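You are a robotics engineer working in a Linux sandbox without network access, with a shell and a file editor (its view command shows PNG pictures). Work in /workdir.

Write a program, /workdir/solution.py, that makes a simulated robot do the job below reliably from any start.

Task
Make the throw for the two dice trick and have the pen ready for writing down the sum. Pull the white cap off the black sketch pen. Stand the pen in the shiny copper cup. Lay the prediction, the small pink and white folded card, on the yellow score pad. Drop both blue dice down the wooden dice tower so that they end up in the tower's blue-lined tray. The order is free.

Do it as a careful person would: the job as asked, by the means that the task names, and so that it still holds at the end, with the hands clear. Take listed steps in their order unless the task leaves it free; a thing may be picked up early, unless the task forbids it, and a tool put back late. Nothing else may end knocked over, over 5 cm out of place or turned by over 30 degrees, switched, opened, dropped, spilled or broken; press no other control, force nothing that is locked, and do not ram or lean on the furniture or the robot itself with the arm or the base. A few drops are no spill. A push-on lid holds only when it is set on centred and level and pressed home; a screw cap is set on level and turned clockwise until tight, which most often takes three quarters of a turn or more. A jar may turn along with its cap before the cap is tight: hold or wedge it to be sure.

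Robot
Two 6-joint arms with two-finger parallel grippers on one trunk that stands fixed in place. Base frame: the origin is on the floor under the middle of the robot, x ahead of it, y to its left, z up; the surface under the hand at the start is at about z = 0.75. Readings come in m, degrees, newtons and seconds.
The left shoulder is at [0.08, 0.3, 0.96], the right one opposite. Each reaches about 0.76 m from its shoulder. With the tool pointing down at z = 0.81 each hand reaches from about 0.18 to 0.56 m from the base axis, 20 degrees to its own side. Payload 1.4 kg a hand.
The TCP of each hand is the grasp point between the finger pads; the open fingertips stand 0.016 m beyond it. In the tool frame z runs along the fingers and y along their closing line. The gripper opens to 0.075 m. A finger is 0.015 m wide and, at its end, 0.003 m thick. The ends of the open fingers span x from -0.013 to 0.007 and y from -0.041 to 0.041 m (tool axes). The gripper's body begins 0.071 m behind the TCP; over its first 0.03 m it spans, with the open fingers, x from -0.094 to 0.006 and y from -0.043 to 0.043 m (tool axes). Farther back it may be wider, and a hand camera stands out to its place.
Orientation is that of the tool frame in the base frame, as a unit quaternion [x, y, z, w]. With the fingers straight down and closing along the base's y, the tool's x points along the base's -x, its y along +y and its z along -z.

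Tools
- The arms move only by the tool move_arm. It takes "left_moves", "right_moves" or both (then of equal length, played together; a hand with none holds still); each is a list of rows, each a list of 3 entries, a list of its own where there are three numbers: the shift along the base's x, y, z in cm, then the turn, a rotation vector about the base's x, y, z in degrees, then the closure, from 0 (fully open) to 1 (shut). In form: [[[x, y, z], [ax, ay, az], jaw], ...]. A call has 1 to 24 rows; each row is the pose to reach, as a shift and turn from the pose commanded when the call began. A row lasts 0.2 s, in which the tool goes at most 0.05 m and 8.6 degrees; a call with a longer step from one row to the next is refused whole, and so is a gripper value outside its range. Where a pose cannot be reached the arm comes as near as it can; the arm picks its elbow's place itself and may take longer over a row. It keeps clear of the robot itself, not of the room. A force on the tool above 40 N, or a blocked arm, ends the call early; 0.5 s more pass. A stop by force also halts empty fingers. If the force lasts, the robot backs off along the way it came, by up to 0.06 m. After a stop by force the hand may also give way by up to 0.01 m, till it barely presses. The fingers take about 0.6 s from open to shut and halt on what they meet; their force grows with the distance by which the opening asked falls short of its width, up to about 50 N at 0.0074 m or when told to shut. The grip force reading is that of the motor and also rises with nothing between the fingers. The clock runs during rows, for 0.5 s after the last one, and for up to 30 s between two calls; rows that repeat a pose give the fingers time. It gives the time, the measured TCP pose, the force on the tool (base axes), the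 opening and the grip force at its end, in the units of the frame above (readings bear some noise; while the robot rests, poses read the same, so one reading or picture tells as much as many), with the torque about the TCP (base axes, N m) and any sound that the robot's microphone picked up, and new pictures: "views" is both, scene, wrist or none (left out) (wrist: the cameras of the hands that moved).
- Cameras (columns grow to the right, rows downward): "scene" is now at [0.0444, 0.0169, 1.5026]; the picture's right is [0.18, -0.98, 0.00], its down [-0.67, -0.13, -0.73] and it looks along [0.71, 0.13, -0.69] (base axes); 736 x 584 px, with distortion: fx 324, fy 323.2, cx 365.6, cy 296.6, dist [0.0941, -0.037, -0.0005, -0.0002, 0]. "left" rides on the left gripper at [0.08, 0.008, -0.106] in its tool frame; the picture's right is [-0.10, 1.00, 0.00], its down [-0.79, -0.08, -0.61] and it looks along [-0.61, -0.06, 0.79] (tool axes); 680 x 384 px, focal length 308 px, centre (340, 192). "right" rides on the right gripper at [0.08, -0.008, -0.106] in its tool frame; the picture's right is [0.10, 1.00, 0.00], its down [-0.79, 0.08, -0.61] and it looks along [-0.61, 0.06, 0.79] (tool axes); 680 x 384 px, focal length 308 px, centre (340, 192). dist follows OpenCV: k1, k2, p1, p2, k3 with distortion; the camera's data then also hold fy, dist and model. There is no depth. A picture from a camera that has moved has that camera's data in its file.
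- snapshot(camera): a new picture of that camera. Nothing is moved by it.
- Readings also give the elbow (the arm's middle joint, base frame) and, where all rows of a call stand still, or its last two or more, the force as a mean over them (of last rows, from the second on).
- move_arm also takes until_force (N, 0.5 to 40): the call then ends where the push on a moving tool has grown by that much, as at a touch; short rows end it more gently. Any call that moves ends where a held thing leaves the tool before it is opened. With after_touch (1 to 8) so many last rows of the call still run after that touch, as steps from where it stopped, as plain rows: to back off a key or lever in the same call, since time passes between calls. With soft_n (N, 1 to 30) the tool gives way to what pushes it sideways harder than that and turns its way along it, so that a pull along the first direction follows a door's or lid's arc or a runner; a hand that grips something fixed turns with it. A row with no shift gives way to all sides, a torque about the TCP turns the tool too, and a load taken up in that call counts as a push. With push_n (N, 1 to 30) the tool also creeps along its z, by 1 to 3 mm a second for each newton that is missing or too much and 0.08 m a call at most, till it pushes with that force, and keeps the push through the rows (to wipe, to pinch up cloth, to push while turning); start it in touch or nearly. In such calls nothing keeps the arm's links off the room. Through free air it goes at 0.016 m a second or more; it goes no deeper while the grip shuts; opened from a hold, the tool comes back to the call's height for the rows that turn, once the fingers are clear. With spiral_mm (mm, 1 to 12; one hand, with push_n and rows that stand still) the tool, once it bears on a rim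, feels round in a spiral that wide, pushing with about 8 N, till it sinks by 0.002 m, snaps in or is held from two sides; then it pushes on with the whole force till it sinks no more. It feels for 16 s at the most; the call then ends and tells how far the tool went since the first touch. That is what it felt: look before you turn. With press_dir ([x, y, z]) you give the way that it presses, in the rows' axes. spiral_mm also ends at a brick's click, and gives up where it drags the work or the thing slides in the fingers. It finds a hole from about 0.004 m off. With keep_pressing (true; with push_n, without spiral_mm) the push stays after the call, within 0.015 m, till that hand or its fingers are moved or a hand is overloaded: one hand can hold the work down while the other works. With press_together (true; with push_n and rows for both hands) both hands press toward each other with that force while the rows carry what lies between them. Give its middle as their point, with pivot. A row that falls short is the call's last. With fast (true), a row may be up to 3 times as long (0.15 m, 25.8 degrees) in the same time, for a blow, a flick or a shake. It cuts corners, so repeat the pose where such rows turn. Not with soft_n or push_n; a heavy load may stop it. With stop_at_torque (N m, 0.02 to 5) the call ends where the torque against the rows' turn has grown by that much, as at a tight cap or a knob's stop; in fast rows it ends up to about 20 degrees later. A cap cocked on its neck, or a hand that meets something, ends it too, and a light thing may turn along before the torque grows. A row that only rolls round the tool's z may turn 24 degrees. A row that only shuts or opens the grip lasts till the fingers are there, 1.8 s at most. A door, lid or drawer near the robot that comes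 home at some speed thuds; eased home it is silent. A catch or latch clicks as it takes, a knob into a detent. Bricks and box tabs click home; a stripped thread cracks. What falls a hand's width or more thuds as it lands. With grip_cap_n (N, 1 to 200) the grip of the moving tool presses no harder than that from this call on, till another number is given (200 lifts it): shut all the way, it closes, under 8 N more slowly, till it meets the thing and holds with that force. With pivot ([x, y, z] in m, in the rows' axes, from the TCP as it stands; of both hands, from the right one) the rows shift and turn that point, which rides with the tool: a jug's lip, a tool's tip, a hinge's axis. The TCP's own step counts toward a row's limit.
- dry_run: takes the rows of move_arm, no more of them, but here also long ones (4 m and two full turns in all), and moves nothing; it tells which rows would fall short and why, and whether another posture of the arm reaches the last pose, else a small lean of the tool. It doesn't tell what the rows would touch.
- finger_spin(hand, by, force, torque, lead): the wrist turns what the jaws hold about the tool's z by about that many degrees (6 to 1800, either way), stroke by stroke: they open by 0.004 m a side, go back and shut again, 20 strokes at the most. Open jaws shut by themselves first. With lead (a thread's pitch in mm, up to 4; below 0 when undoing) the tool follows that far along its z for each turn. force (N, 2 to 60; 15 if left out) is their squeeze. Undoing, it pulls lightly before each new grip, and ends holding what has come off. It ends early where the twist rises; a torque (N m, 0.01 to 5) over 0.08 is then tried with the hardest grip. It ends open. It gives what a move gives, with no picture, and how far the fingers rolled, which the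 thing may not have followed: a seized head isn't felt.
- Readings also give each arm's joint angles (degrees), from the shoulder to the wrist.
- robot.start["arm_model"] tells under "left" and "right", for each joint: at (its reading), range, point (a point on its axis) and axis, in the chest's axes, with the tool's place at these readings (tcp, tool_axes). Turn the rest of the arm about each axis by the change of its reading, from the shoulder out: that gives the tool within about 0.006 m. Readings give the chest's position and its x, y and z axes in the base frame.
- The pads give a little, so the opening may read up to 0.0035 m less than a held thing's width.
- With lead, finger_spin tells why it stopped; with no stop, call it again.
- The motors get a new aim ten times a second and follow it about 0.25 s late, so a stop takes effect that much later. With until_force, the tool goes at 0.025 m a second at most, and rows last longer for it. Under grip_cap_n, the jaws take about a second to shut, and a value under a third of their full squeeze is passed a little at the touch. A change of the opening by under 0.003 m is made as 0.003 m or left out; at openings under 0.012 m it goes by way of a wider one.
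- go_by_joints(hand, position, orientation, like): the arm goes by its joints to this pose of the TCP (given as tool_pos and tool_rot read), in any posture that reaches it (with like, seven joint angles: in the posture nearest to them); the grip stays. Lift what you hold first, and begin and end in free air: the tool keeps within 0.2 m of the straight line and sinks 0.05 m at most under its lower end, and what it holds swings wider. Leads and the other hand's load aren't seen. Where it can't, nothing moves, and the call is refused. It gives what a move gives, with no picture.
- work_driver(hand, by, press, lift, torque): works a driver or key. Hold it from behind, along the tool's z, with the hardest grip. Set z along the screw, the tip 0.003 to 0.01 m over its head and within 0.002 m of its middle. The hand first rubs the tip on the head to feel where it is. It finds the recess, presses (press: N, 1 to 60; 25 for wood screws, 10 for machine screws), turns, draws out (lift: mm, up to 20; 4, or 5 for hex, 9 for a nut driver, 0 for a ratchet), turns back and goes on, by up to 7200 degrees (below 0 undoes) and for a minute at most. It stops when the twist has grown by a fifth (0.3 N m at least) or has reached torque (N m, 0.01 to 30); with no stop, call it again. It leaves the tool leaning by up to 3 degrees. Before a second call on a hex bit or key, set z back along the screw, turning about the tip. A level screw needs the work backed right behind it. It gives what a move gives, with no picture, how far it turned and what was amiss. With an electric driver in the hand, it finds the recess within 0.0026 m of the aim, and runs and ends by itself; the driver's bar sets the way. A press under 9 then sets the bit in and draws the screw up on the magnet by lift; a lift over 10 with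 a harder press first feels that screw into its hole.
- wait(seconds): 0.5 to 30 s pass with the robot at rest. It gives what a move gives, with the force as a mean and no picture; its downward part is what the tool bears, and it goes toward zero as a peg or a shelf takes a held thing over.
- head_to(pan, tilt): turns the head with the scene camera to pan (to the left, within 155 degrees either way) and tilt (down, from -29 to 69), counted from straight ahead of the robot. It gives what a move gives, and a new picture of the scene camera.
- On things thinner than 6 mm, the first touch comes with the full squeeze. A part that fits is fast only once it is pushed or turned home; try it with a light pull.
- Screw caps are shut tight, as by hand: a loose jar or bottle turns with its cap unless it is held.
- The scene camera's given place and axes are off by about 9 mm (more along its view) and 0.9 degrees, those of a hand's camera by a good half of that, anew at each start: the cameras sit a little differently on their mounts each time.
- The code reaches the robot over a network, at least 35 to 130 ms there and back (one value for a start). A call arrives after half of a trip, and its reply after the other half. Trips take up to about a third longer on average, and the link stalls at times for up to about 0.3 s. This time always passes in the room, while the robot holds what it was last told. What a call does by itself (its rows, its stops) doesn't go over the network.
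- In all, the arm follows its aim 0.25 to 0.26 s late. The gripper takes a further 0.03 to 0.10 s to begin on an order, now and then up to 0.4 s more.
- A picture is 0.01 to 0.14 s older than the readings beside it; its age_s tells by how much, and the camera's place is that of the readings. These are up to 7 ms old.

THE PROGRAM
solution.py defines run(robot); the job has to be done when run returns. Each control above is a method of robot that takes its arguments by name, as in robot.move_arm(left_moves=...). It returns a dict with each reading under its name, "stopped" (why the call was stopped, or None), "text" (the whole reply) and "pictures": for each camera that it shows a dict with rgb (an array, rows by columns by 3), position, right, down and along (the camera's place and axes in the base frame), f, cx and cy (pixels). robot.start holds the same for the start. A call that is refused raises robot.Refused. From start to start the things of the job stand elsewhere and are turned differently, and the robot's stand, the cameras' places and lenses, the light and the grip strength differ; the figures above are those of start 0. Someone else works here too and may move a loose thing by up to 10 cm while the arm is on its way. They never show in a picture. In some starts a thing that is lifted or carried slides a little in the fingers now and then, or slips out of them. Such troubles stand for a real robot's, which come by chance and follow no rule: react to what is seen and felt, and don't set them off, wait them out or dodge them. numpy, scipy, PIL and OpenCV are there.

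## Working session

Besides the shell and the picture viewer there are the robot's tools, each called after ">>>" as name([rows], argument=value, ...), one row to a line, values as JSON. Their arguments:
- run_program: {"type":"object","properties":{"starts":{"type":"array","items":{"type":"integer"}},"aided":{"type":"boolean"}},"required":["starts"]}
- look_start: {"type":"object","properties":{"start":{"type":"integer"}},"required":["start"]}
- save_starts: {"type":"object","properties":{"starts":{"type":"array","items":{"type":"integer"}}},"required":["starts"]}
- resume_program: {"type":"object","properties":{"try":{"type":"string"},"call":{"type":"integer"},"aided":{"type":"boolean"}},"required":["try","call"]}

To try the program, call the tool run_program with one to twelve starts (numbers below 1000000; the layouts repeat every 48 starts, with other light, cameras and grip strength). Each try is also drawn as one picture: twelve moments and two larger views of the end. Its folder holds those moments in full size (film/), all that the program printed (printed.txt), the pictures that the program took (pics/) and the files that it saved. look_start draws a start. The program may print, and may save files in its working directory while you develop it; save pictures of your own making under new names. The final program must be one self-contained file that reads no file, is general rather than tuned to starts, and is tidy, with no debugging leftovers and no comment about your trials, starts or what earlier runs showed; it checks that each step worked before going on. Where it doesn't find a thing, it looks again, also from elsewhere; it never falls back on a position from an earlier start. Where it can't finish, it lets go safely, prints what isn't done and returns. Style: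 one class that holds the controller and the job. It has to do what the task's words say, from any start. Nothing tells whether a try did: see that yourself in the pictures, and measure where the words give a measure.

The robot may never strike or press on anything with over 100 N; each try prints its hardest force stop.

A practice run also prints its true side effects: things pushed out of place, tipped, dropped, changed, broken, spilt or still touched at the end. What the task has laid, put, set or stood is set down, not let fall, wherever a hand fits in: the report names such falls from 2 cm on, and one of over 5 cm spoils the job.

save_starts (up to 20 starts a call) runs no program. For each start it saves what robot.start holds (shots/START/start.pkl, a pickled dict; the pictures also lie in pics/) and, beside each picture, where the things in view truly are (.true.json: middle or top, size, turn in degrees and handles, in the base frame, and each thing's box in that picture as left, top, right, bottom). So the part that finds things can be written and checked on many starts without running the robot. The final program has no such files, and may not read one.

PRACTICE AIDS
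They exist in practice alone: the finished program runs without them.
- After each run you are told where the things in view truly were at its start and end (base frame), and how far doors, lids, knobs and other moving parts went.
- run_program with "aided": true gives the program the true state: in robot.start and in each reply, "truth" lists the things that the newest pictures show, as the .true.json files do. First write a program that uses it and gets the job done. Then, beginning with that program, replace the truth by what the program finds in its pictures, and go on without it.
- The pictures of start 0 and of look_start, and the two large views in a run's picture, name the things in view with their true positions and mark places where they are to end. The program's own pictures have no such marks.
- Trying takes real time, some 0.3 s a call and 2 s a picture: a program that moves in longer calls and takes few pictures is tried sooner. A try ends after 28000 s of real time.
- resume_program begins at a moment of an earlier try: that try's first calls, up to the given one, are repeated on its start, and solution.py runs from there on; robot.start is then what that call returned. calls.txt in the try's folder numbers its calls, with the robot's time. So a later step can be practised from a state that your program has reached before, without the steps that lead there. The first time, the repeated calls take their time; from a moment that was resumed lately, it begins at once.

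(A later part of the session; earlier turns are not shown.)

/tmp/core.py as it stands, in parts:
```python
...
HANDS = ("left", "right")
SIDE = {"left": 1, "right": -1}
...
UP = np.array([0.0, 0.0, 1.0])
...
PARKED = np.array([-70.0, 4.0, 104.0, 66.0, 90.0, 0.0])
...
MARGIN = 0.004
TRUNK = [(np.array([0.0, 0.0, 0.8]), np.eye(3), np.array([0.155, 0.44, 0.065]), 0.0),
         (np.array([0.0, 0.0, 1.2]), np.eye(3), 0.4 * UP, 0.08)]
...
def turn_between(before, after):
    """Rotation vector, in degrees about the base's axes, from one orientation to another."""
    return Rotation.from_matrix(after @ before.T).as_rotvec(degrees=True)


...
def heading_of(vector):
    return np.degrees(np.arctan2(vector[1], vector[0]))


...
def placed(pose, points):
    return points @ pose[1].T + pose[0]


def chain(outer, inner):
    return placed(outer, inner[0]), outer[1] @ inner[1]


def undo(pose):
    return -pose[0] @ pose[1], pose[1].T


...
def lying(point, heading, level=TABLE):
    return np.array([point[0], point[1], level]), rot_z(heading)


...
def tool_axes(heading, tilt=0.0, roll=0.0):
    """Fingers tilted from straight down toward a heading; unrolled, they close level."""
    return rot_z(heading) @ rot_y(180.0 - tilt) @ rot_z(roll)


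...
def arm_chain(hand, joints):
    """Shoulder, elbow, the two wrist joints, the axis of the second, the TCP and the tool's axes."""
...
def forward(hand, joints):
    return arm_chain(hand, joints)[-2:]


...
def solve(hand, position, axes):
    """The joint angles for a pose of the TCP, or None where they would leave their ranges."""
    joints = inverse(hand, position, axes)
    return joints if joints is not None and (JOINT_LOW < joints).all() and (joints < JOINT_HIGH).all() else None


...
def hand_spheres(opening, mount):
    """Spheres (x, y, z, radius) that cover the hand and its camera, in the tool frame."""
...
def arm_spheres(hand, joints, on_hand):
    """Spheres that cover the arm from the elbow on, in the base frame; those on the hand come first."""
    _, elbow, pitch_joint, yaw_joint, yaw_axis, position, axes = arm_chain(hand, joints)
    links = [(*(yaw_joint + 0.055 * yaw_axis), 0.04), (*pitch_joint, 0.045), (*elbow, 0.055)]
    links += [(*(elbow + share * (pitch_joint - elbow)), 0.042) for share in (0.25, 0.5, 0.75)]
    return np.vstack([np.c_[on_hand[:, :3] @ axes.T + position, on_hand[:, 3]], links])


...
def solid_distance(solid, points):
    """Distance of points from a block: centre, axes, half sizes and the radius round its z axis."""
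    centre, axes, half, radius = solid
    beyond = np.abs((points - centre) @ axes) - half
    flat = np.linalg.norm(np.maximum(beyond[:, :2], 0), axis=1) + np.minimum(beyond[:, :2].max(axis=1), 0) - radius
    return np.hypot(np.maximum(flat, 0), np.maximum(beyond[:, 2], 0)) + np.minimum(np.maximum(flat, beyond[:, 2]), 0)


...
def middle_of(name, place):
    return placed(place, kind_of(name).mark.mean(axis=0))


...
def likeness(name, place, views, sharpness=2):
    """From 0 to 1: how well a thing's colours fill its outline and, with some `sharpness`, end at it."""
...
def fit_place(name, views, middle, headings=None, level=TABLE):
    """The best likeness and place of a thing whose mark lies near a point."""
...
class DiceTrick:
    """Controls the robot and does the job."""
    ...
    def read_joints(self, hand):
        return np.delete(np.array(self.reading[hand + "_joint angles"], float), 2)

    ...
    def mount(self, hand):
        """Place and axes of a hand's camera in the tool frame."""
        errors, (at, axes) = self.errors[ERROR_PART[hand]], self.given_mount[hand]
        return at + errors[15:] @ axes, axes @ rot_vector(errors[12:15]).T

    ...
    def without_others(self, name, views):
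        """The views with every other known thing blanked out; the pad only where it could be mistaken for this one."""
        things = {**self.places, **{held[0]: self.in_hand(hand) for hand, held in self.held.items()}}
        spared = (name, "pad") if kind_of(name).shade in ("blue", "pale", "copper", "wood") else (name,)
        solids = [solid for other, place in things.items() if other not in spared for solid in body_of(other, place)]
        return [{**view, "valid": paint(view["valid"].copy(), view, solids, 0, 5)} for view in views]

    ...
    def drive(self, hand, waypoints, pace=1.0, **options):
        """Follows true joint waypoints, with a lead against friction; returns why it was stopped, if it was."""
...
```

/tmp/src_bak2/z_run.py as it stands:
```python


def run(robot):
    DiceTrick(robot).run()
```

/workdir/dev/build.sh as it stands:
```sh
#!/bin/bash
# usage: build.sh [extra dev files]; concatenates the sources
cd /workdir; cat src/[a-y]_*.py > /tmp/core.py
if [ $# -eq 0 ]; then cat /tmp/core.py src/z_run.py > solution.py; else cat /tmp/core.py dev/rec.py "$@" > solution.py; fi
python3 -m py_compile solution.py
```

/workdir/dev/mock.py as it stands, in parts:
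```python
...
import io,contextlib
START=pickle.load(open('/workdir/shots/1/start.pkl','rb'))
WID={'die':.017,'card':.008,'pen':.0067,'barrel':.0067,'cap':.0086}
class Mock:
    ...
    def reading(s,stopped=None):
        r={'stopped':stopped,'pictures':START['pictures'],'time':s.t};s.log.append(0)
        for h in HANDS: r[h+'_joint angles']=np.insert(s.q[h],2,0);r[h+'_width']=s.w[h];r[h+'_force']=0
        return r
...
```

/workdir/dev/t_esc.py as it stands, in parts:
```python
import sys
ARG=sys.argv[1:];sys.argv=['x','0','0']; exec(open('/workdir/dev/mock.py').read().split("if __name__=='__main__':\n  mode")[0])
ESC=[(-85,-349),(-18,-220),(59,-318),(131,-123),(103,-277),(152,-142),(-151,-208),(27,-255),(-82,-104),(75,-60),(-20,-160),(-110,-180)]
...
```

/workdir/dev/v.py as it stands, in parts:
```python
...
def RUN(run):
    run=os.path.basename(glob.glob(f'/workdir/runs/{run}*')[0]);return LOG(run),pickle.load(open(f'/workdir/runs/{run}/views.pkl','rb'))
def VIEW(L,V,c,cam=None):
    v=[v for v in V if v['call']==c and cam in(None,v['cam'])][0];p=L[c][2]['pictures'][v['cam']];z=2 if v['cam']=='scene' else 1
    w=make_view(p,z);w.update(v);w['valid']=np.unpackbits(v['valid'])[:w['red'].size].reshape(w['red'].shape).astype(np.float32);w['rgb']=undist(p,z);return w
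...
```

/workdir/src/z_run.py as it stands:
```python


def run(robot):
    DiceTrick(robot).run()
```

```bash
cd /workdir; grep -n "left.*err" runs/032_start9605/dev.txt | sed -n '1,60p' | awk '{print}' | sed 's/ F \[.*\] #/ #/' | cut -c1-100 | tail -32; python3 - <<'E'
import pickle
L=pickle.load(open('/workdir/runs/032_start9605/log.pkl','rb'))
for i,(n,k,r) in enumerate(L):
    t=r.get('text','')
    first=[l for l in t.split('\n') if not any(l.startswith(x) for x in ('time','left_','right_','chest','head'))]
    s=' | '.join(first)[:260]
    if 170<i<215: print(i,n,list(k)[:1],len(list(k.values())[0]) if n=='move_arm' else '',s) if ('short' in s or 'stop' in s or i in (186,187)) else None
E
```

```text
212:   glide left [430, 58, 823]h4t30 ->  err [0.3, 1.2, -2.5] #134 0.0s
214:   travel left [647, 229, 833]h-0t30 ->  err [-5.1, -0.6, -9.4] #135 0.1s
217:   glide left [644, 231, 833]h-0t30 ->  err [-1.5, 0.1, -6.5] #140 0.0s
218:   glide left [644, 231, 795]h-0t30 ->  err [-1.3, -1.3, 0.2] #143 0.0s
222:   glide left [644, 231, 783]h-0t30 0.25 ->  err [-1.2, 0.5, -2.2] #146 0.0s
224:   glide left [644, 231, 833]h-0t30 ->  err [0.3, 1.0, -3.6] #148 0.0s
239:    travel left [361, 81, 885]h-35t0 ->  err [0.9, -1.2, -0.5] #151 0.2s
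262:    travel left [325, 43, 847]h-70t52 ->  err [-1.0, 1.2, -1.9] #171 0.2s
264:    glide left [324, 43, 821]h-70t52 ->  err [-0.5, 0.7, -0.8] #173 0.0s
266:     glide left [324, 43, 806]h-70t52 0.25 ->  err [-1.0, 0.3, -2.0] #174 0.0s
268:   glide left [300, 108, 806]h-70t52 0.2 ->  err [0.7, -0.5, 0.3] #176 0.0s
270:    travel left [319, 96, 809]h-0t52 ->  err [-7.6, 8.5, -5.2] #177 0.1s
272:    glide left [319, 96, 774]h-0t52 ->  err [-3.9, 4.3, -2.9] #181 0.0s
274:     glide left [319, 96, 759]h-0t52 0.25 ->  err [2.8, -2.5, 7.3] #183 0.0s
276:     glide left [319, 96, 809]h-0t52 ->  err [-3.5, 2.4, -0.5] #185 0.0s
279:   travel left [333, 14, 850]h-70t54 ->  err [-3.8, 7.4, 0.3] #187 0.1s
281:   glide left [333, 14, 825]h-70t54 ->  err [-7.2, 7.8, -1.2] #191 0.0s
283:    glide left [333, 14, 810]h-70t54 0.25 ->  err [-4.9, 6.6, -1.6] #193 0.0s
288:   travel left [378, 196, 955]h-120t35 ->  err [-2.7, 7.0, -0.6] #200 0.4s
291:   glide left [378, 198, 955]h-120t35 ->  err [-6.8, 18.4, -6.4] #205 0.0s
292:   glide left [378, 198, 871]h-120t35 ->  err [0.2, 6.7, 12.1] #209 0.1s
295:   glide left [378, 198, 955]h-120t35 ->  err [2.4, 5.0, 12.1] #212 0.0s
299:   travel left [520, 105, 818]h-90t55 ->  err [0.2, 5.1, 12.4] #214 0.2s
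301:   glide left [520, 105, 783]h-90t55 ->  err [0.5, 4.7, 12.1] #218 0.0s
303:    glide left [520, 105, 768]h-90t55 0.25 ->  err [-0.6, 5.3, 8.7] #219 0.0s
305:    glide left [520, 105, 818]h-90t55 ->  err [-1.9, 5.8, 7.5] #221 0.0s
321:    travel left [450, 88, 871]h-28t15 ->  err [1.0, 4.2, 12.3] #225 0.1s
343:   travel left [337, 11, 846]h-70t55 ->  err [-1.1, 6.0, 11.6] #246 0.2s
345:   glide left [336, 11, 821]h-70t55 ->  err [-2.2, 5.8, 10.1] #250 0.0s
347:    glide left [336, 11, 806]h-70t55 0.25 ->  err [-1.5, 6.0, 11.3] #251 0.0s
350:    glide left [336, 11, 856]h-70t55 ->  err [-0.4, 4.4, 11.0] #254 0.0s
545: travel left [551, 284, 921]h-31t15 ->  err [23.4, 85.6, 29.6] #368 0.2s
177 move_arm ['left_moves'] 16 left hand out of reach, approached as far as the arm can: row 11 (row 11: the arm would meet the robot's body; short by 0.002 m and 7.0 degrees) | left joints allow a turn about the tool's z of: [140.0, 0.0]
186 move_arm ['left_moves'] 2 left joints allow a turn about the tool's z of: [140.0, 0.0]
187 move_arm ['left_moves'] 14 left joints allow a turn about the tool's z of: [70.0, -160.0]
203 move_arm ['left_moves'] 13 left hand out of reach, approached as far as the arm can: row 5 (row 5: joint 4 at its end (1 is at the shoulder); short by 0.003 m and 4.0 degrees) | left joints allow a turn about the tool's z of: [30.0, -20.0]
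204 move_arm ['left_moves'] 20 left hand out of reach, approached as far as the arm can: row 2 (row 2: joint 4 at its end (1 is at the shoulder); short by 0.003 m and 4.0 degrees) | left joints allow a turn about the tool's z of: [30.0, -20.0]
205 move_arm ['left_moves'] 20 left hand out of reach, approached as far as the arm can: row 2 (row 2: joint 4 at its end (1 is at the shoulder); short by 0.003 m and 5.0 degrees) | left joints allow a turn about the tool's z of: [30.0, -30.0]
206 move_arm ['left_moves'] 24 left hand out of reach, approached as far as the arm can: row 2 (row 2: joint 4 at its end (1 is at the shoulder); short by 0.003 m and 4.0 degrees) | left joints allow a turn about the tool's z of: [30.0, -30.0]
207 move_arm ['left_moves'] 13 left hand out of reach, approached as far as the arm can: row 2 (row 2: joint 4 at its end (1 is at the shoulder); short by 0.007 m and 4.0 degrees) | left joints allow a turn about the tool's z of: [30.0, -30.0]
```

```bash
cd /workdir; python3 - <<'E'
import pickle,glob,re
L=pickle.load(open('/workdir/runs/032_start9605/log.pkl','rb'))
for i in (176,177,178): print(i,L[i][2]['left_joint angles'],L[i][2]['left_tool_pos'],L[i][2]['stopped'],L[i][2]['time'], len(L[i][1]['left_moves']))
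print(L[177][2]['text'][:700]); print([k for k in L[177][2] if k not in L[176][2]], list(L[177][2]))
del L
for f in sorted(glob.glob('runs/0[23]*/log.pkl')):
    try: L=pickle.load(open(f,'rb'))
    except Exception as e: continue
    for i,(n,k,r) in enumerate(L):
        t=r.get('text','')
        m=re.search(r'(left|right) hand out of reach[^\n]*',t)
        if m and n=='move_arm' and not ('9605' in f and i>200): print(f[5:20],i,len(k[m[1]+'_moves']),m[0][50:170],r[m[1]+'_joint angles'])
E
```

```text
176 [28.2, 8.0, 0.0, 157.3, -31.8, 56.6, -31.2] [0.3028, 0.0873, 0.8171] None 446.0 13
177 [48.5, 7.8, 0.0, 150.3, -20.6, 109.7, 20.6] [0.3111, 0.0792, 0.8147] None 450.3 16
178 [48.5, 7.8, 0.0, 150.3, -20.6, 109.7, 20.6] [0.3112, 0.0791, 0.8147] None 451.2 2
time: 450.3
left_tool_pos: [0.3111, 0.0792, 0.8147]
left_tool_rot: [0.16, 0.906, -0.071, 0.384]
left_force: [-1.9, 2.9, 0.3]
left_ft_torque: [0.03, 0.09, -0.09]
left_width: 0.0087
left_gripper_force: 53.6
left_joint angles: [48.5, 7.8, 0.0, 150.3, -20.6, 109.7, 20.6]
left_elbow: [0.097, 0.258, 1.222]
left hand out of reach, approached as far as the arm can: row 11 (row 11: the arm would meet the robot's body; short by 0.002 m and 7.0 degrees)
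right_tool_pos: [0.3622, -0.076, 0.8125]
right_tool_rot: [0.77, -0.533, -0.293, -0.192]
right_force: [2.9, 1.6, -0.9]
right_ft_torque: [0.07, -0.02, -0.03]
right_width: 0.0067
right_gripper_force: 54.2
right_joint angles: [24.9, 31.0, 0.0, 108.0, 38.4, 
['left hand out of reach, approached as far as the arm can'] ['stopped', 'text', 'time', 'left_tool_pos', 'left_tool_rot', 'left_force', 'left_ft_torque', 'left_width', 'left_gripper_force', 'left_joint angles', 'left_elbow', 'left hand out of reach, approached as far as the arm can', 'right_tool_pos', 'right_tool_rot', 'right_force', 'right_ft_torque', 'right_width', 'right_gripper_force', 'right_joint angles', 'right_elbow', "left joints allow a turn about the tool's z of", 'chest position', 'chest axes', 'head pan, tilt', 'pictures']
031_start4805/l 47 15 rm can: row 13 (row 13: the arm would meet the robot's body; short by 0.005 m and 1.0 degrees) [54.0, 8.0, 0.0, 145.3, -13.9, 128.0, 40.8]
032_start9605/l 177 16 rm can: row 11 (row 11: the arm would meet the robot's body; short by 0.002 m and 7.0 degrees) [48.5, 7.8, 0.0, 150.3, -20.6, 109.7, 20.6]
```

```bash
cd /workdir; cat > dev/exp14.py <<'E'
def run(robot):
    import re
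    d = DiceTrick(robot); rng = np.random.default_rng(1); out = []
    for hand in HANDS:
        d.drive(hand, [solve(hand, np.array([0.27, 0.3 * SIDE[hand], 0.93]), tool_axes(0)), PARKED])
    hand = 'left'
    for home in (solve(hand, np.array([0.4, 0.15, 0.95]), tool_axes(-25, 35)),):
        d.drive(hand, [solve(hand, np.array([0.27, 0.3, 0.95]), tool_axes(0)), home]); a0 = d.aim[hand]; p0, r0 = forward(hand, a0)
        while len(out) < 700:
            g = solve(hand, rng.uniform([.16, -.2, .77], [.38, .5, 1.0]), tool_axes(rng.uniform(-130, 90), rng.uniform(-20, 75), rng.choice([0, 0, rng.uniform(-90, 90)])))
            if g is None or np.abs(g - a0).max() > 130: continue
            J = np.linspace(a0, g, 25)[1:]
            rows = [[(100 * (p - p0)).tolist(), turn_between(r0, r).tolist(), 0.0] for p, r in (forward(hand, j) for j in J)]
            try: t = robot.dry_run(left_moves=rows)['text']
            except robot.Refused as e: t = 'REFUSED ' + str(e)
            out.append((J, t))
    pickle.dump(out, open('dry.pkl', 'wb'))
    # a short row, then an absolute move
    def show(tag): print(tag, (d.read_joints(hand) - d.aim[hand]).round(2), d.reading['stopped'], d.reading['time'], [v for k, v in d.reading.items() if 'reach' in k])
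    show('home')
    bad = np.array([54.0, 2.0, 158, -20, 118.0, 30.8]); bad2 = solve(hand, forward(hand, bad)[0] + [0, 0, .05], forward(hand, bad)[1])
    d.drive(hand, [np.array([30.0, 5.0, 140, -20, 90.0, 0.8]), np.array([62.0, -2.0, 152, -20, 118.0, 30.8])]); show('short'); print(d.read_joints(hand), d.aim[hand])
    d.reading = robot.go_by_joints(hand=hand, position=d.reading[hand + '_tool_pos'], orientation=d.reading[hand + '_tool_rot'], like=d.reading[hand + '_joint angles'])
    print(d.read_joints(hand)); print(d.reading['text'][:900])
E
dev/build.sh dev/exp14.py
```

```text
(no output)
```

>>> run_program(starts=[9602], aided=true)

```text
start 9602: the program ran to its end; ended at 95 s after 705 calls; force stops 0; side effects: none; picture: runs/033_start9602/film.png
truly, at the start (base frame, m): black sketch pen middle [0.395, 0.044, 0.755], turned -85.0 degrees; folded card middle [0.425, 0.267, 0.75], turned -114.0 degrees; score pad middle [0.587, 0.186, 0.754], turned 137.0 degrees; blue die middle [0.475, -0.095, 0.759], turned 178.0 degrees; dice tower middle [0.617, -0.331, 0.865], turned 26.0 degrees; blue die middle [0.597, -0.015, 0.759], turned 23.0 degrees; folded card leaf middle [0.419, 0.27, 0.764], turned to 0.3 degrees (shut -50.0, open 120.0); conjuring cup middle [0.347, 0.203, 0.79], turned 158.0 degrees; pen cap middle [0.39, 0.101, 0.755], turned -85.0 degrees; dice drawer middle [0.479, 0.5, 0.643], slid to 0.0 (shut 0.0, open 0.3); white die middle [0.585, 0.595, 0.758], turned -40.0 degrees; paper drawer middle [0.479, -0.6, 0.643], slid to 0.0 (shut 0.0, open 0.3); dice tray middle [0.395, 0.685, 0.769], turned -88.0 degrees; white die middle [0.615, 0.65, 0.758], turned -110.0 degrees
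truly, at the end (base frame, m): black sketch pen middle [0.395, 0.044, 0.755], turned -85.0 degrees; folded card middle [0.425, 0.267, 0.75], turned -114.0 degrees; score pad middle [0.587, 0.186, 0.754], turned 137.0 degrees; blue die middle [0.475, -0.095, 0.759], turned 178.0 degrees; dice tower middle [0.617, -0.331, 0.865], turned 26.0 degrees; blue die middle [0.597, -0.015, 0.759], turned 23.0 degrees; pen cap middle [0.39, 0.101, 0.755], turned -85.0 degrees; conjuring cup middle [0.347, 0.203, 0.79], turned 158.0 degrees; folded card leaf middle [0.419, 0.27, 0.764], turned to 0.3 degrees (shut -50.0, open 120.0)
truly, parts that move: folded card leaf turns from -50 (shut) to 120 (open) degrees: 0.3 at the start, 0.3 to 0.3 on the way, 0.3 at the end; dice drawer slides from 0 (shut) to 300 (open) mm: 0 at the start, 0 to 0 on the way, 0 at the end; paper drawer slides from 0 (shut) to 300 (open) mm: 0 at the start, 0 to 0 on the way, 0 at the end
home [-0.13 -0.34  0.16  0.49  0.2   0.34] None 12.9 []
short [-9.35  2.16 -3.44  0.29 -8.29 -8.78] None 93.7 ["row 11 (row 11: the arm would meet the robot's body; short by 0.012 m and 1.0 degrees)"]
[ 52.8  -0.6 148.7 -20.2 110.1  22.3] [ 62.15    -2.762  152.1396 -20.4907 118.3937  31.08  ]
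[ 52.8  -0.5 148.7 -20.2 109.9  22.2]
time: 94.5
left_tool_pos: [0.3095, 0.0393, 0.8699]
left_tool_rot: [0.16, 0.874, -0.14, 0.436]
left_force: [0.3, -0.2, 0.3]
left_ft_torque: [-0.04, 0.02, -0.04]
left_width: 0.0749
left_gripper_force: 0.1
left_joint angles: [52.8, -0.5, 0.0, 148.7, -20.2, 109.9, 22.2]
left_elbow: [0.0711, 0.286, 1.2242]
right_tool_pos: [0.1525, -0.5581, 0.9627]
right_tool_rot: [0.576, 0.816, -0.035, 0.043]
right_force: [-0.3, 0.4, -0.4]
right_ft_torque: [-0.07, 0.04, 0.0]
right_width: 0.0749
right_gripper_force: 0.1
right_joint angles: [-70.0, 4.3, 0.0, 103.3, 66.1, 90.5, 0.4]
right_elbow: [0.074, -0.337, 1.2229]
chest position: [-0.0001, 0.0001, 0.9601]
chest axes: [[1.0, 0.0, 0.0], [0.0, 1.0, 0.0], [0.0, 0.0, 1.0]]
head pan, tilt: [4.0, 47.4]
```

```bash
cd /workdir; cat > dev/t_body.py <<'E'
exec(open('/tmp/core.py').read())
import pickle,re
np.set_printoptions(precision=3,suppress=True,linewidth=200)
out=pickle.load(open('/workdir/runs/033_start9602/dry.pkl','rb'))
S=pickle.load(open('/workdir/shots/1/start.pkl','rb'))
class R: start=S
d=DiceTrick(R); on=hand_spheres(.036,d.mount('left'))
print(Counter(re.sub(r'[\d.]+','#',t)[:110] for _,t in out).most_common(4))
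good,bad=[],[]
for J,t in out:
    m=re.search(r"row (\d+): the arm would meet the robot's body",t)
    if m:
        k=int(m[1])-1; bad.append(J[k]); good+=list(J[max(k-2,0):k])
    elif 'short' not in t and 'REF' not in t: good+=list(J[-1:])
good,bad=np.array(good),np.array(bad); print(len(good),len(bad))
def gaps(j):
    s=arm_spheres('left',j,on); g=np.array([solid_distance(so,s[:,:3])-s[:,3]-MARGIN for so in TRUNK]); i=np.unravel_index(g.argmin(),g.shape); return g.min(),i[0],i[1],s[i[1]]
if __name__=='__main__':
    G=[gaps(j) for j in bad]; print('bad gap pct',np.percentile([g[0] for g in G],[0,10,50,90,100]))
    print('good gap pct',np.percentile([gaps(j)[0] for j in good],[0,10,50,90,100]))
    for i in np.argsort([-g[0] for g in G])[:14]: print(bad[i].round(0),round(G[i][0],3),G[i][1:],arm_chain('left',bad[i])[2],arm_chain('left',bad[i])[3])
    print(len(on))
E
python3 dev/t_body.py
```

```text
[('every row is in reach', 597), ("left hand would fall short: row #, #, #, # (row #: the arm would meet the robot's body; short by # m and # deg", 18), ("left hand would fall short: row #, # (row #: the arm would meet the robot's body; short by # m and # degrees; ", 18), ("left hand would fall short: row #, #, #, #, # (row #: the arm would meet the robot's body; short by # m and # ", 16)]
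803 103
bad gap pct [-0.036 -0.022  0.004  0.05   0.106]
good gap pct [-0.065  0.003  0.063  0.145  0.199]
[ 17. -49. 139.  58. 103.  19.] 0.106 (np.int64(0), np.int64(0), array([0.221, 0.294, 0.956, 0.002])) [0.123 0.28  1.194] [0.16  0.268 1.132]
[ 43. -59. 143.  47.  72. -16.] 0.093 (np.int64(1), np.int64(22), array([0.136, 0.131, 1.1  , 0.012])) [0.084 0.277 1.181] [0.124 0.239 1.132]
[ 44. -49. 146.  40. 120.  21.] 0.093 (np.int64(0), np.int64(41), array([0.115, 0.231, 0.964, 0.002])) [0.112 0.25  1.163] [0.148 0.215 1.108]
[ 62. -48. 146.  42. 116.  26.] 0.082 (np.int64(1), np.int64(48), array([0.138, 0.154, 1.14 , 0.04 ])) [0.096 0.233 1.162] [0.118 0.191 1.105]
[-20. -39. 147.  34.  69.   2.] 0.082 (np.int64(0), np.int64(45), array([0.144, 0.321, 0.953, 0.002])) [0.16  0.337 1.145] [0.202 0.352 1.086]
[ 14. -47. 150.  40.  71. -21.] 0.078 (np.int64(0), np.int64(41), array([0.133, 0.303, 0.949, 0.002])) [0.137 0.281 1.146] [0.181 0.27  1.087]
[ 18. -37. 148.  35.  83. -10.] 0.075 (np.int64(0), np.int64(41), array([0.141, 0.287, 0.946, 0.002])) [0.166 0.265 1.138] [0.205 0.252 1.076]
[ 26. -49. 153.  28.  99.   7.] 0.07 (np.int64(0), np.int64(41), array([0.138, 0.253, 0.941, 0.002])) [0.127 0.268 1.134] [0.176 0.244 1.084]
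[-19. -18. 142.  43.  90.   2.] 0.068 (np.int64(0), np.int64(2), array([0.229, 0.378, 0.88 , 0.004])) [0.225 0.355 1.125] [0.241 0.361 1.053]
[ 46. -33. 145.  39.  96.  10.] 0.053 (np.int64(0), np.int64(12), array([0.201, 0.141, 0.902, 0.002])) [0.148 0.21  1.147] [0.173 0.184 1.082]
[-14. -16. 148.  32.  93.  13.] 0.051 (np.int64(0), np.int64(41), array([0.149, 0.294, 0.922, 0.002])) [0.224 0.342 1.095] [0.244 0.348 1.024]
[ 11. -59. 150.  59.  97.  55.] 0.046 (np.int64(0), np.int64(0), array([0.187, 0.267, 0.906, 0.002])) [0.101 0.292 1.151] [0.137 0.285 1.087]
[-42. -61. 154.  33.  56. -20.] 0.045 (np.int64(1), np.int64(50), array([-0.096,  0.157,  1.086,  0.055])) [0.086 0.324 1.134] [0.13  0.365 1.091]
[  9. -19. 148.  49.  34. -37.] 0.03 (np.int64(0), np.int64(0), array([0.181, 0.154, 0.891, 0.002])) [0.22  0.274 1.103] [0.223 0.274 1.029]
48
```

```bash
cd /workdir; cat > dev/t_body2.py <<'E'
exec(open('/workdir/dev/t_body.py').read().split("if __name__")[0])
def seg(p,a,b):
    t=np.clip((p-a)@(b-a)/((b-a)@(b-a)),0,1); return np.linalg.norm(p-a-t[:,None]*(b-a),axis=1)
def feats(j):
    s=arm_spheres('left',j,on); sh,el,pj,yj,ya,p,ax=arm_chain('left',j); n=len(on)+1
    c,r=s[:n,:3],s[:n,3]
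    return [(solid_distance(TRUNK[0],s[:,:3])-s[:,3]).min(),(solid_distance(TRUNK[1],s[:,:3])-s[:,3]).min(),(seg(c,sh,el)-r).min(),(seg(c,np.array([.06,.3,.86]),np.array([.06,.3,.96]))-r).min(),(seg(c[:n-1],el,pj)-r[:n-1]).min(), j[2], j[2]+j[3]]
Fb,Fg=np.array([feats(j) for j in bad]),np.array([feats(j) for j in good])
print('good pct');print(np.percentile(Fg,[0,1,5,20,95,99,100],axis=0))
o=np.argsort(-Fb[:,0]);
for i in o[:62:2]: print(bad[i].round(0),Fb[i],forward('left',bad[i])[0])
E
python3 dev/t_body2.py | tail -40
```

```text
803 103
good pct
[[ -0.015  -0.061   0.04    0.048   0.04   32.17   77.197]
 [ -0.012  -0.014   0.046   0.063   0.04   45.129  93.056]
 [ -0.001   0.016   0.065   0.077   0.041  64.967 108.445]
 [  0.026   0.066   0.128   0.14    0.041  97.521 133.72 ]
 [  0.183   0.236   0.272   0.395   0.041 155.521 197.414]
 [  0.21    0.292   0.288   0.439   0.041 161.861 207.419]
 [  0.229   0.345   0.293   0.489   0.041 167.774 217.606]]
[ 43. -59. 143.  47.  72. -16.] [  0.114   0.097   0.037   0.049   0.041 142.997 189.952] [0.164 0.146 0.993]
[ 44. -49. 146.  40. 120.  21.] [  0.097   0.137   0.036   0.056   0.041 145.974 186.128] [0.248 0.214 0.969]
[-20. -39. 147.  34.  69.   2.] [  0.086   0.126   0.044   0.062   0.041 147.139 181.626] [0.277 0.316 0.936]
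[ 18. -37. 148.  35.  83. -10.] [  0.079   0.182   0.044   0.062   0.041 148.284 183.105] [0.254 0.222 0.914]
[-42. -61. 154.  33.  56. -20.] [  0.072   0.049   0.047   0.066   0.041 154.239 187.368] [0.254 0.37  0.971]
[ 46. -33. 145.  39.  96.  10.] [  0.057   0.129   0.037   0.057   0.041 144.634 183.735] [0.21  0.159 0.916]
[ 11. -59. 150.  59.  97.  55.] [  0.05    0.113   0.053   0.071   0.041 150.177 208.692] [0.195 0.257 0.927]
[ 16. -13. 136.  61.  96.   7.] [  0.033   0.177   0.036   0.069   0.041 136.101 197.247] [0.195 0.273 0.897]
[-11.  -3. 153.  30.  81.  38.] [  0.022   0.174   0.082   0.092   0.041 153.448 183.329] [0.21  0.278 0.806]
[ 50.  13. 139.  26.  98. -63.] [  0.021   0.117   0.191   0.196   0.041 139.189 164.979] [0.259 0.16  0.795]
[ 35.  14. 136.  30.  36. -84.] [  0.02    0.106   0.196   0.212   0.041 136.441 166.458] [0.202 0.066 0.826]
[ 61.  34. 124. -26.  55. -25.] [  0.018   0.072   0.277   0.338   0.041 123.7    97.321] [ 0.208 -0.138  0.797]
[  5. -27. 148.  65. 105. -70.] [  0.018   0.177   0.063   0.083   0.041 147.645 212.476] [0.173 0.372 0.9  ]
[ 59.  22. 125.  29.  89. -28.] [  0.018   0.083   0.184   0.193   0.041 124.955 153.692] [0.221 0.066 0.791]
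[-35.   5. 145.  33.  89. -85.] [  0.017   0.203   0.159   0.164   0.041 145.056 177.642] [0.203 0.449 0.8  ]
[-50.   8. 146.  35.  52. -98.] [  0.016   0.223   0.152   0.154   0.041 145.761 180.78 ] [0.235 0.399 0.797]
[ 60.  29. 105.  49.  86.  31.] [  0.015   0.039   0.191   0.23    0.041 105.288 153.835] [0.187 0.009 0.827]
[ 27. -24. 147.  61. 105. 104.] [  0.014   0.099   0.078   0.098   0.041 146.676 207.246] [0.192 0.234 0.873]
[ 64.  21. 118.  45.  97. -29.] [  0.013   0.066   0.171   0.198   0.041 117.961 162.812] [0.215 0.078 0.828]
[ 53.  11. 142.   6.  85. -13.] [  0.013   0.106   0.159   0.147   0.041 142.039 147.707] [0.227 0.072 0.788]
[ 33.  -8. 153.  13.  49. -30.] [  0.012   0.114   0.13    0.117   0.041 152.552 165.539] [0.194 0.103 0.843]
[ 61.  14. 128.  22.  89.  -2.] [  0.012   0.076   0.165   0.175   0.041 127.644 149.424] [0.21  0.03  0.818]
[ 70.  39. 100.   9.  88.  -3.] [  0.01    0.037   0.289   0.335   0.041  99.75  108.392] [ 0.219 -0.16   0.798]
[ 66.  -4. 140.  29. 106. -14.] [  0.009   0.056   0.097   0.113   0.041 140.138 168.659] [0.207 0.11  0.853]
[ 74.  44.  84.  47. 111.  10.] [  0.008   0.019   0.231   0.298   0.041  83.673 130.886] [ 0.225 -0.082  0.816]
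[ 64.  28. 110.  30.  73. -55.] [  0.008   0.064   0.266   0.317   0.041 109.951 139.552] [ 0.215 -0.048  0.807]
[ 84.  26. 113.  16. 132. -29.] [  0.007  -0.032   0.229   0.261   0.041 113.327 129.522] [ 0.225 -0.066  0.867]
[ 69.  28. 117. -14. 119.  19.] [  0.007   0.043   0.285   0.337   0.041 117.169 102.872] [ 0.295 -0.121  0.849]
[-37.   3. 161.  -4.  99. 104.] [  0.007   0.199   0.134   0.152   0.041 160.834 156.378] [0.273 0.44  0.778]
[ 71.  45.  85.  26.  76. -28.] [  0.007   0.031   0.28    0.374   0.041  84.59  110.406] [ 0.206 -0.176  0.8  ]
[ 62. -13. 147.  43. 119.  81.] [  0.006   0.033   0.121   0.136   0.041 147.355 190.175] [0.184 0.159 0.849]
```

```bash
cd /workdir; cat > dev/t_body3.py <<'E'
exec(open('/workdir/dev/t_body.py').read().split("if __name__")[0])
Sb=[arm_spheres('left',j,on) for j in bad];Sg=[arm_spheres('left',j,on) for j in good]
real=[arm_spheres('left',np.array(j),on) for j in ([48.5,7.8,150.3,-20.6,109.7,20.6],[54.0,8.0,145.3,-13.9,128.0,40.8],[52.8,-0.6,148.7,-20.2,110.1,22.3])]
def gap(s,T): return min((solid_distance(so,s[:,:3])-s[:,3]).min() for so in T)-MARGIN
for s in real:
    g=solid_distance(TRUNK[0],s[:,:3])-s[:,3]; print(g.min().round(3),g.argmin(),s[g.argmin()])
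for hx,hz in ((.155,.065),(.165,.065),(.165,.075),(.17,.08),(.175,.075),(.175,.085),(.18,.08)):
  for r in (0,.07):
    T=[(np.array([0,0,.8]),np.eye(3),np.array([hx,.45,hz]),0.),TRUNK[1]]+[(np.array([.06,.3,.91]),np.eye(3),.09*UP,r)]*(r>0)
    print(hx,hz,r,'bad passed',sum(gap(s,T)>.002 for s in Sb),'good refused',sum(gap(s,T)<.002 for s in Sg),[round(gap(s,T),3) for s in real])
E
python3 dev/t_body3.py | tail -17
```

```text
0.007 40 [0.164 0.132 0.823 0.002]
0.011 42 [0.168 0.071 0.849 0.002]
0.009 40 [0.166 0.099 0.855 0.002]
0.155 0.065 0 bad passed 61 good refused 77 [np.float64(0.003), np.float64(0.007), np.float64(0.005)]
0.155 0.065 0.07 bad passed 43 good refused 115 [np.float64(0.003), np.float64(0.007), np.float64(0.005)]
0.165 0.065 0 bad passed 33 good refused 103 [np.float64(-0.007), np.float64(-0.003), np.float64(-0.005)]
0.165 0.065 0.07 bad passed 16 good refused 141 [np.float64(-0.007), np.float64(-0.003), np.float64(-0.005)]
0.165 0.075 0 bad passed 27 good refused 122 [np.float64(-0.007), np.float64(-0.003), np.float64(-0.005)]
0.165 0.075 0.07 bad passed 12 good refused 153 [np.float64(-0.007), np.float64(-0.003), np.float64(-0.005)]
0.17 0.08 0 bad passed 16 good refused 158 [np.float64(-0.012), np.float64(-0.008), np.float64(-0.01)]
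0.17 0.08 0.07 bad passed 1 good refused 189 [np.float64(-0.012), np.float64(-0.008), np.float64(-0.01)]
0.175 0.075 0 bad passed 16 good refused 171 [np.float64(-0.017), np.float64(-0.013), np.float64(-0.015)]
0.175 0.075 0.07 bad passed 1 good refused 202 [np.float64(-0.017), np.float64(-0.013), np.float64(-0.015)]
0.175 0.085 0 bad passed 15 good refused 193 [np.float64(-0.017), np.float64(-0.013), np.float64(-0.015)]
0.175 0.085 0.07 bad passed 0 good refused 223 [np.float64(-0.017), np.float64(-0.013), np.float64(-0.015)]
0.18 0.08 0 bad passed 14 good refused 208 [np.float64(-0.022), np.float64(-0.018), np.float64(-0.02)]
0.18 0.08 0.07 bad passed 0 good refused 239 [np.float64(-0.022), np.float64(-0.018), np.float64(-0.02)]
```

```bash
cd /workdir; python3 - <<'E'
import glob,re,numpy as np
for f in sorted(glob.glob('runs/032*/dev.txt')):
    t=open(f).read()
    print(f[9:18],*[np.median([eval(m) for m in re.findall(r'travel '+h+r'.*err (\[[^\]]*\])',t)],axis=0) for h in('left','right')])
E
cat dev/v.py | head -40; python3 dev/v.py 032_start9605 276:-:barrel 276:thin:barrel 277:-:barrel:3 277:thin:barrel:3
```

```text
start9602 [-1.45  0.4  -0.45] [-0.9 -0.2 -0.9]
start9605 [-1.05  1.7  -0.55] [-0.1 -0.1 -0.2]
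start9606 [-0.2  0.3 -0.2] [-0.55 -0.55 -0.15]
start9608 [-0.3  0.1 -0.4] [ 0.4 -0.3  0.1]
start9611 [ 0.2 -0.2 -0.8] [ 0.1  -0.25 -0.5 ]
start9614 [ 0.1  -0.15 -0.25] [-0.45  0.5   0.4 ]
start9616 [-0.8  0.5 -0.1] [-0.85  0.35 -0.45]
start9619 [-1.15  0.35 -0.55] [-1.1 -1.1 -1.4]
"""usage: v.py run call[:colour[:thing]] ... ; shows pictures with models; importable"""
exec(open('/workdir/dev/load.py').read().split('RUNS=')[0]);exec('def undist'+open('/workdir/dev/load.py').read().split('def undist')[1])
def RUN(run):
    run=os.path.basename(glob.glob(f'/workdir/runs/{run}*')[0]);return LOG(run),pickle.load(open(f'/workdir/runs/{run}/views.pkl','rb'))
def VIEW(L,V,c,cam=None):
    v=[v for v in V if v['call']==c and cam in(None,v['cam'])][0];p=L[c][2]['pictures'][v['cam']];z=2 if v['cam']=='scene' else 1
    w=make_view(p,z);w.update(v);w['valid']=np.unpackbits(v['valid'])[:w['red'].size].reshape(w['red'].shape).astype(np.float32);w['rgb']=undist(p,z);return w
def things(w):
    return {**w['places'],**{n:chain(w['poses'][h],undo(g)) for h,(n,g) in w['held'].items()}}
def draw(w,col=None,focus=None,models=True,zoom=1):
    im=bgr(w) if not col else cv2.cvtColor((np.clip(colour(w,col),0,1)*255).astype(np.uint8),cv2.COLOR_GRAY2BGR)
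    im=cv2.resize(im,None,fx=zoom,fy=zoom,interpolation=cv2.INTER_CUBIC)
    if models:
        cv2.drawContours(im,cv2.findContours(cv2.resize(w['valid'],None,fx=zoom,fy=zoom).astype(np.uint8),cv2.RETR_LIST,cv2.CHAIN_APPROX_SIMPLE)[0],-1,(255,128,0),1)
        for n,p in things(w).items():
            for so in body_of(n,p):
                if ((so-w['at'])@w['axes'][2]).min()>0.01: cv2.polylines(im,[cv2.convexHull(((project(w,so)+.5)*zoom).astype(np.int32))],True,(0,255,0),1)
    if focus or w['cam']=='scene':
        c=project(w,middle_of(focus,things(w)[focus]) if focus else np.array([.5,.05,.78]));im=crop(im,c*zoom,680,384)
    cv2.putText(im,f"{w['call']} {w['cam']}",(5,15),0,.5,(0,255,255));return im
def tr(r,names):
    return [(t['name'][-8:],t.get('centre'),t.get('yaw'),t.get('tilt'),t.get('now')) for t in r.get('truth',[]) if any(n in t['name'] for n in names)]
if __name__=='__main__':
    L,V=RUN(sys.argv[1]);ims=[]
    for a in sys.argv[2:]:
        a=(a.split(':')+['','',''])[:4];ims.append(draw(VIEW(L,V,int(a[0])),a[1].strip('-'),a[2].replace('_',' '),a[1]!='-',float(a[3] or 1)))
    montage(ims,'view/a.png',2)
```

View /workdir/view/a.png

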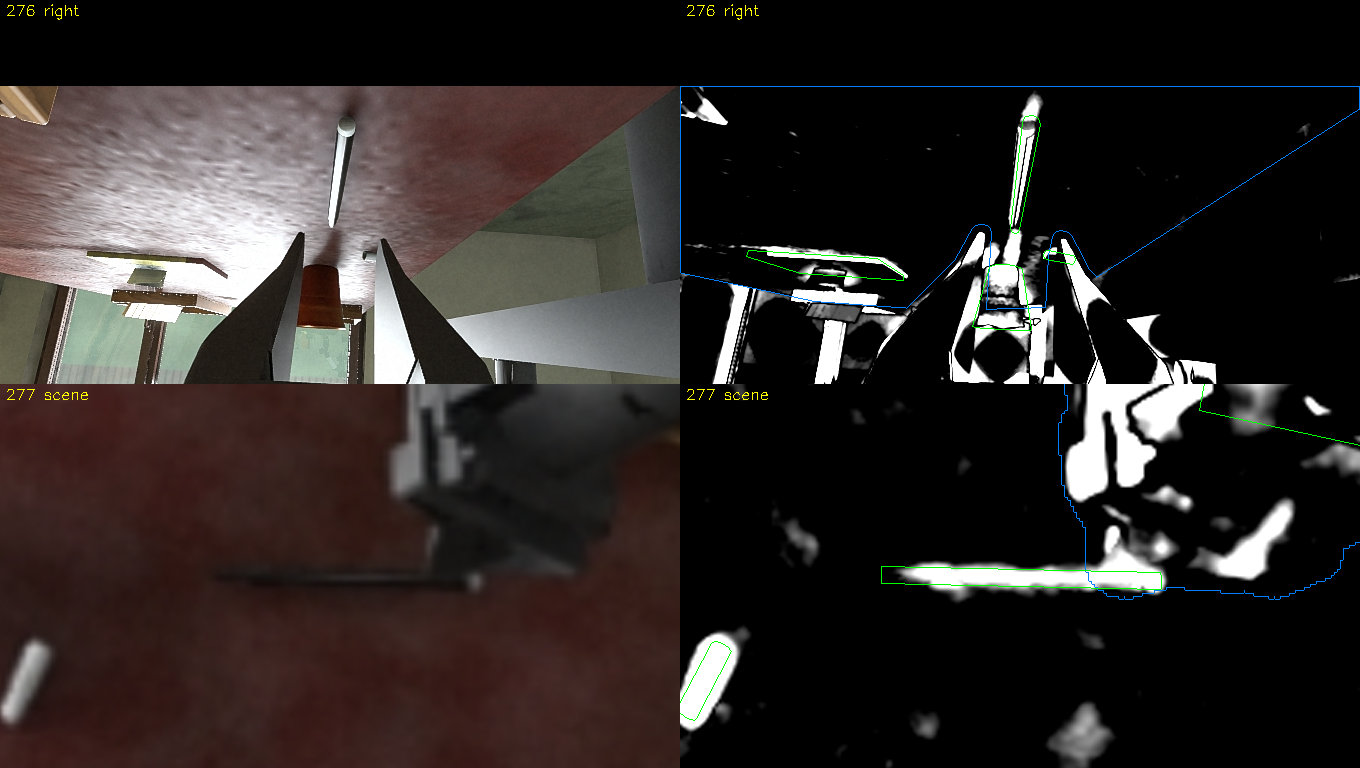

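```bash
cd /workdir; cat > dev/t_rod.py <<'E'
exec(open('/workdir/dev/v.py').read().split("if __name__")[0])
import re
def cases(run):
    T=open(glob.glob(f'/workdir/runs/{run}*/dev.txt')[0]).read()
    return [(m[1],int(m[2]),int(m[3]),m[4]) for m in re.finditer(r'locate (pen|barrel) \[view(\d+),view(\d+)\] \[0\] -> (.*) #',T)]
class R: start=pickle.load(open('/workdir/shots/1/start.pkl','rb'))
if __name__=='__main__':
  for run in sys.argv[1:]:
    L,V=RUN(run)
    for n,a,b,res in cases(run)[:7]:
        vs=[VIEW(L,V,a),VIEW(L,V,b)];d=DiceTrick(R);d.places=dict(vs[0]['places']);vs=d.without_others(n,vs);p=d.places[n];m=middle_of(n,p)
        q,f=fit_place(n,vs,m,[heading_of(p[1][:,0])]);sh=placed(undo(p),f[0])*1e3
        print(run[4:],n,a,'q',[round(likeness(n,chain(p,lying((s,0),0,0)),vs),2) for s in(-.06,-.04,-.02,-.01,0,.01,.02,.04)],'sup %.2f'%likeness(n,p,vs,0),'local %.2f'%q,sh[:2].round(),'|',res[:5],res[-6:])
E
python3 dev/t_rod.py 032_start9605 031_start4810 032_start9611 032_start9616 2>&1 | sed 's/np.float64//g; s/[()]//g' | cut -c1-170
```

```text
start9605 pen 158 q [0.32, 0.33, 0.39, 0.47, 0.53, 0.48, 0.43, 0.28] sup 0.74 local 0.54 [ 2. -1.] | True  q=0.54
start9605 pen 162 q [0.22, 0.28, 0.4, 0.44, 0.5, 0.48, 0.38, 0.24] sup 0.69 local 0.50 [2. 0.] | True  q=0.50
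start9605 barrel 232 q [0.27, 0.32, 0.34, 0.39, 0.41, 0.38, 0.34, 0.31] sup 0.50 local 0.47 [ 2. -2.] | True  q=0.47
start9605 barrel 236 q [0.15, 0.22, 0.31, 0.35, 0.3, 0.25, 0.23, 0.16] sup 0.34 local 0.36 [-10.   0.] | False q=0.30
start9605 barrel 276 q [0.49, 0.48, 0.43, 0.45, 0.42, 0.44, 0.39, 0.33] sup 0.55 local 0.53 [-36.  -1.] | True  q=0.53
start9605 barrel 291 q [0.47, 0.46, 0.41, 0.44, 0.4, 0.41, 0.37, 0.31] sup 0.54 local 0.54 [-66.  -3.] | True  q=0.54
start9605 barrel 306 q [0.48, 0.46, 0.43, 0.45, 0.42, 0.44, 0.39, 0.33] sup 0.55 local 0.57 [-28.  -2.] | True  q=0.57
start4810 pen 25 q [0.31, 0.29, 0.36, 0.41, 0.45, 0.38, 0.32, 0.22] sup 0.53 local 0.47 [0. 1.] | True  q=0.47
start4810 pen 30 q [0.13, 0.19, 0.3, 0.35, 0.37, 0.32, 0.29, 0.2] sup 0.45 local 0.38 [-2. -2.] | False q=0.37
start4810 barrel 76 q [0.46, 0.45, 0.45, 0.48, 0.44, 0.45, 0.4, 0.3] sup 0.50 local 0.49 [-72.  -1.] | True  q=0.49
start4810 barrel 88 q [0.49, 0.48, 0.47, 0.52, 0.49, 0.44, 0.42, 0.34] sup 0.55 local 0.51 [-36.   2.] | True  q=0.51
start4810 barrel 100 q [0.49, 0.46, 0.45, 0.5, 0.47, 0.43, 0.41, 0.33] sup 0.54 local 0.51 [-10.  -0.] | True  q=0.51
start4810 barrel 104 q [0.21, 0.27, 0.37, 0.41, 0.42, 0.36, 0.33, 0.28] sup 0.47 local 0.44 [-4.  0.] | False q=0.42
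start9611 pen 182 q [0.35, 0.34, 0.39, 0.45, 0.47, 0.42, 0.35, 0.25] sup 0.54 local 0.48 [ 0. -1.] | True  q=0.48
start9611 pen 188 q [0.16, 0.22, 0.34, 0.4, 0.42, 0.35, 0.31, 0.21] sup 0.49 local 0.42 [0. 0.] | False q=0.42
start9616 pen 146 q [0.28, 0.3, 0.38, 0.43, 0.46, 0.4, 0.34, 0.25] sup 0.55 local 0.46 [ 0. -1.] | True  q=0.46
start9616 pen 150 q [0.14, 0.2, 0.31, 0.33, 0.36, 0.34, 0.27, 0.19] sup 0.44 local 0.38 [ 2. -1.] | False q=0.36
```

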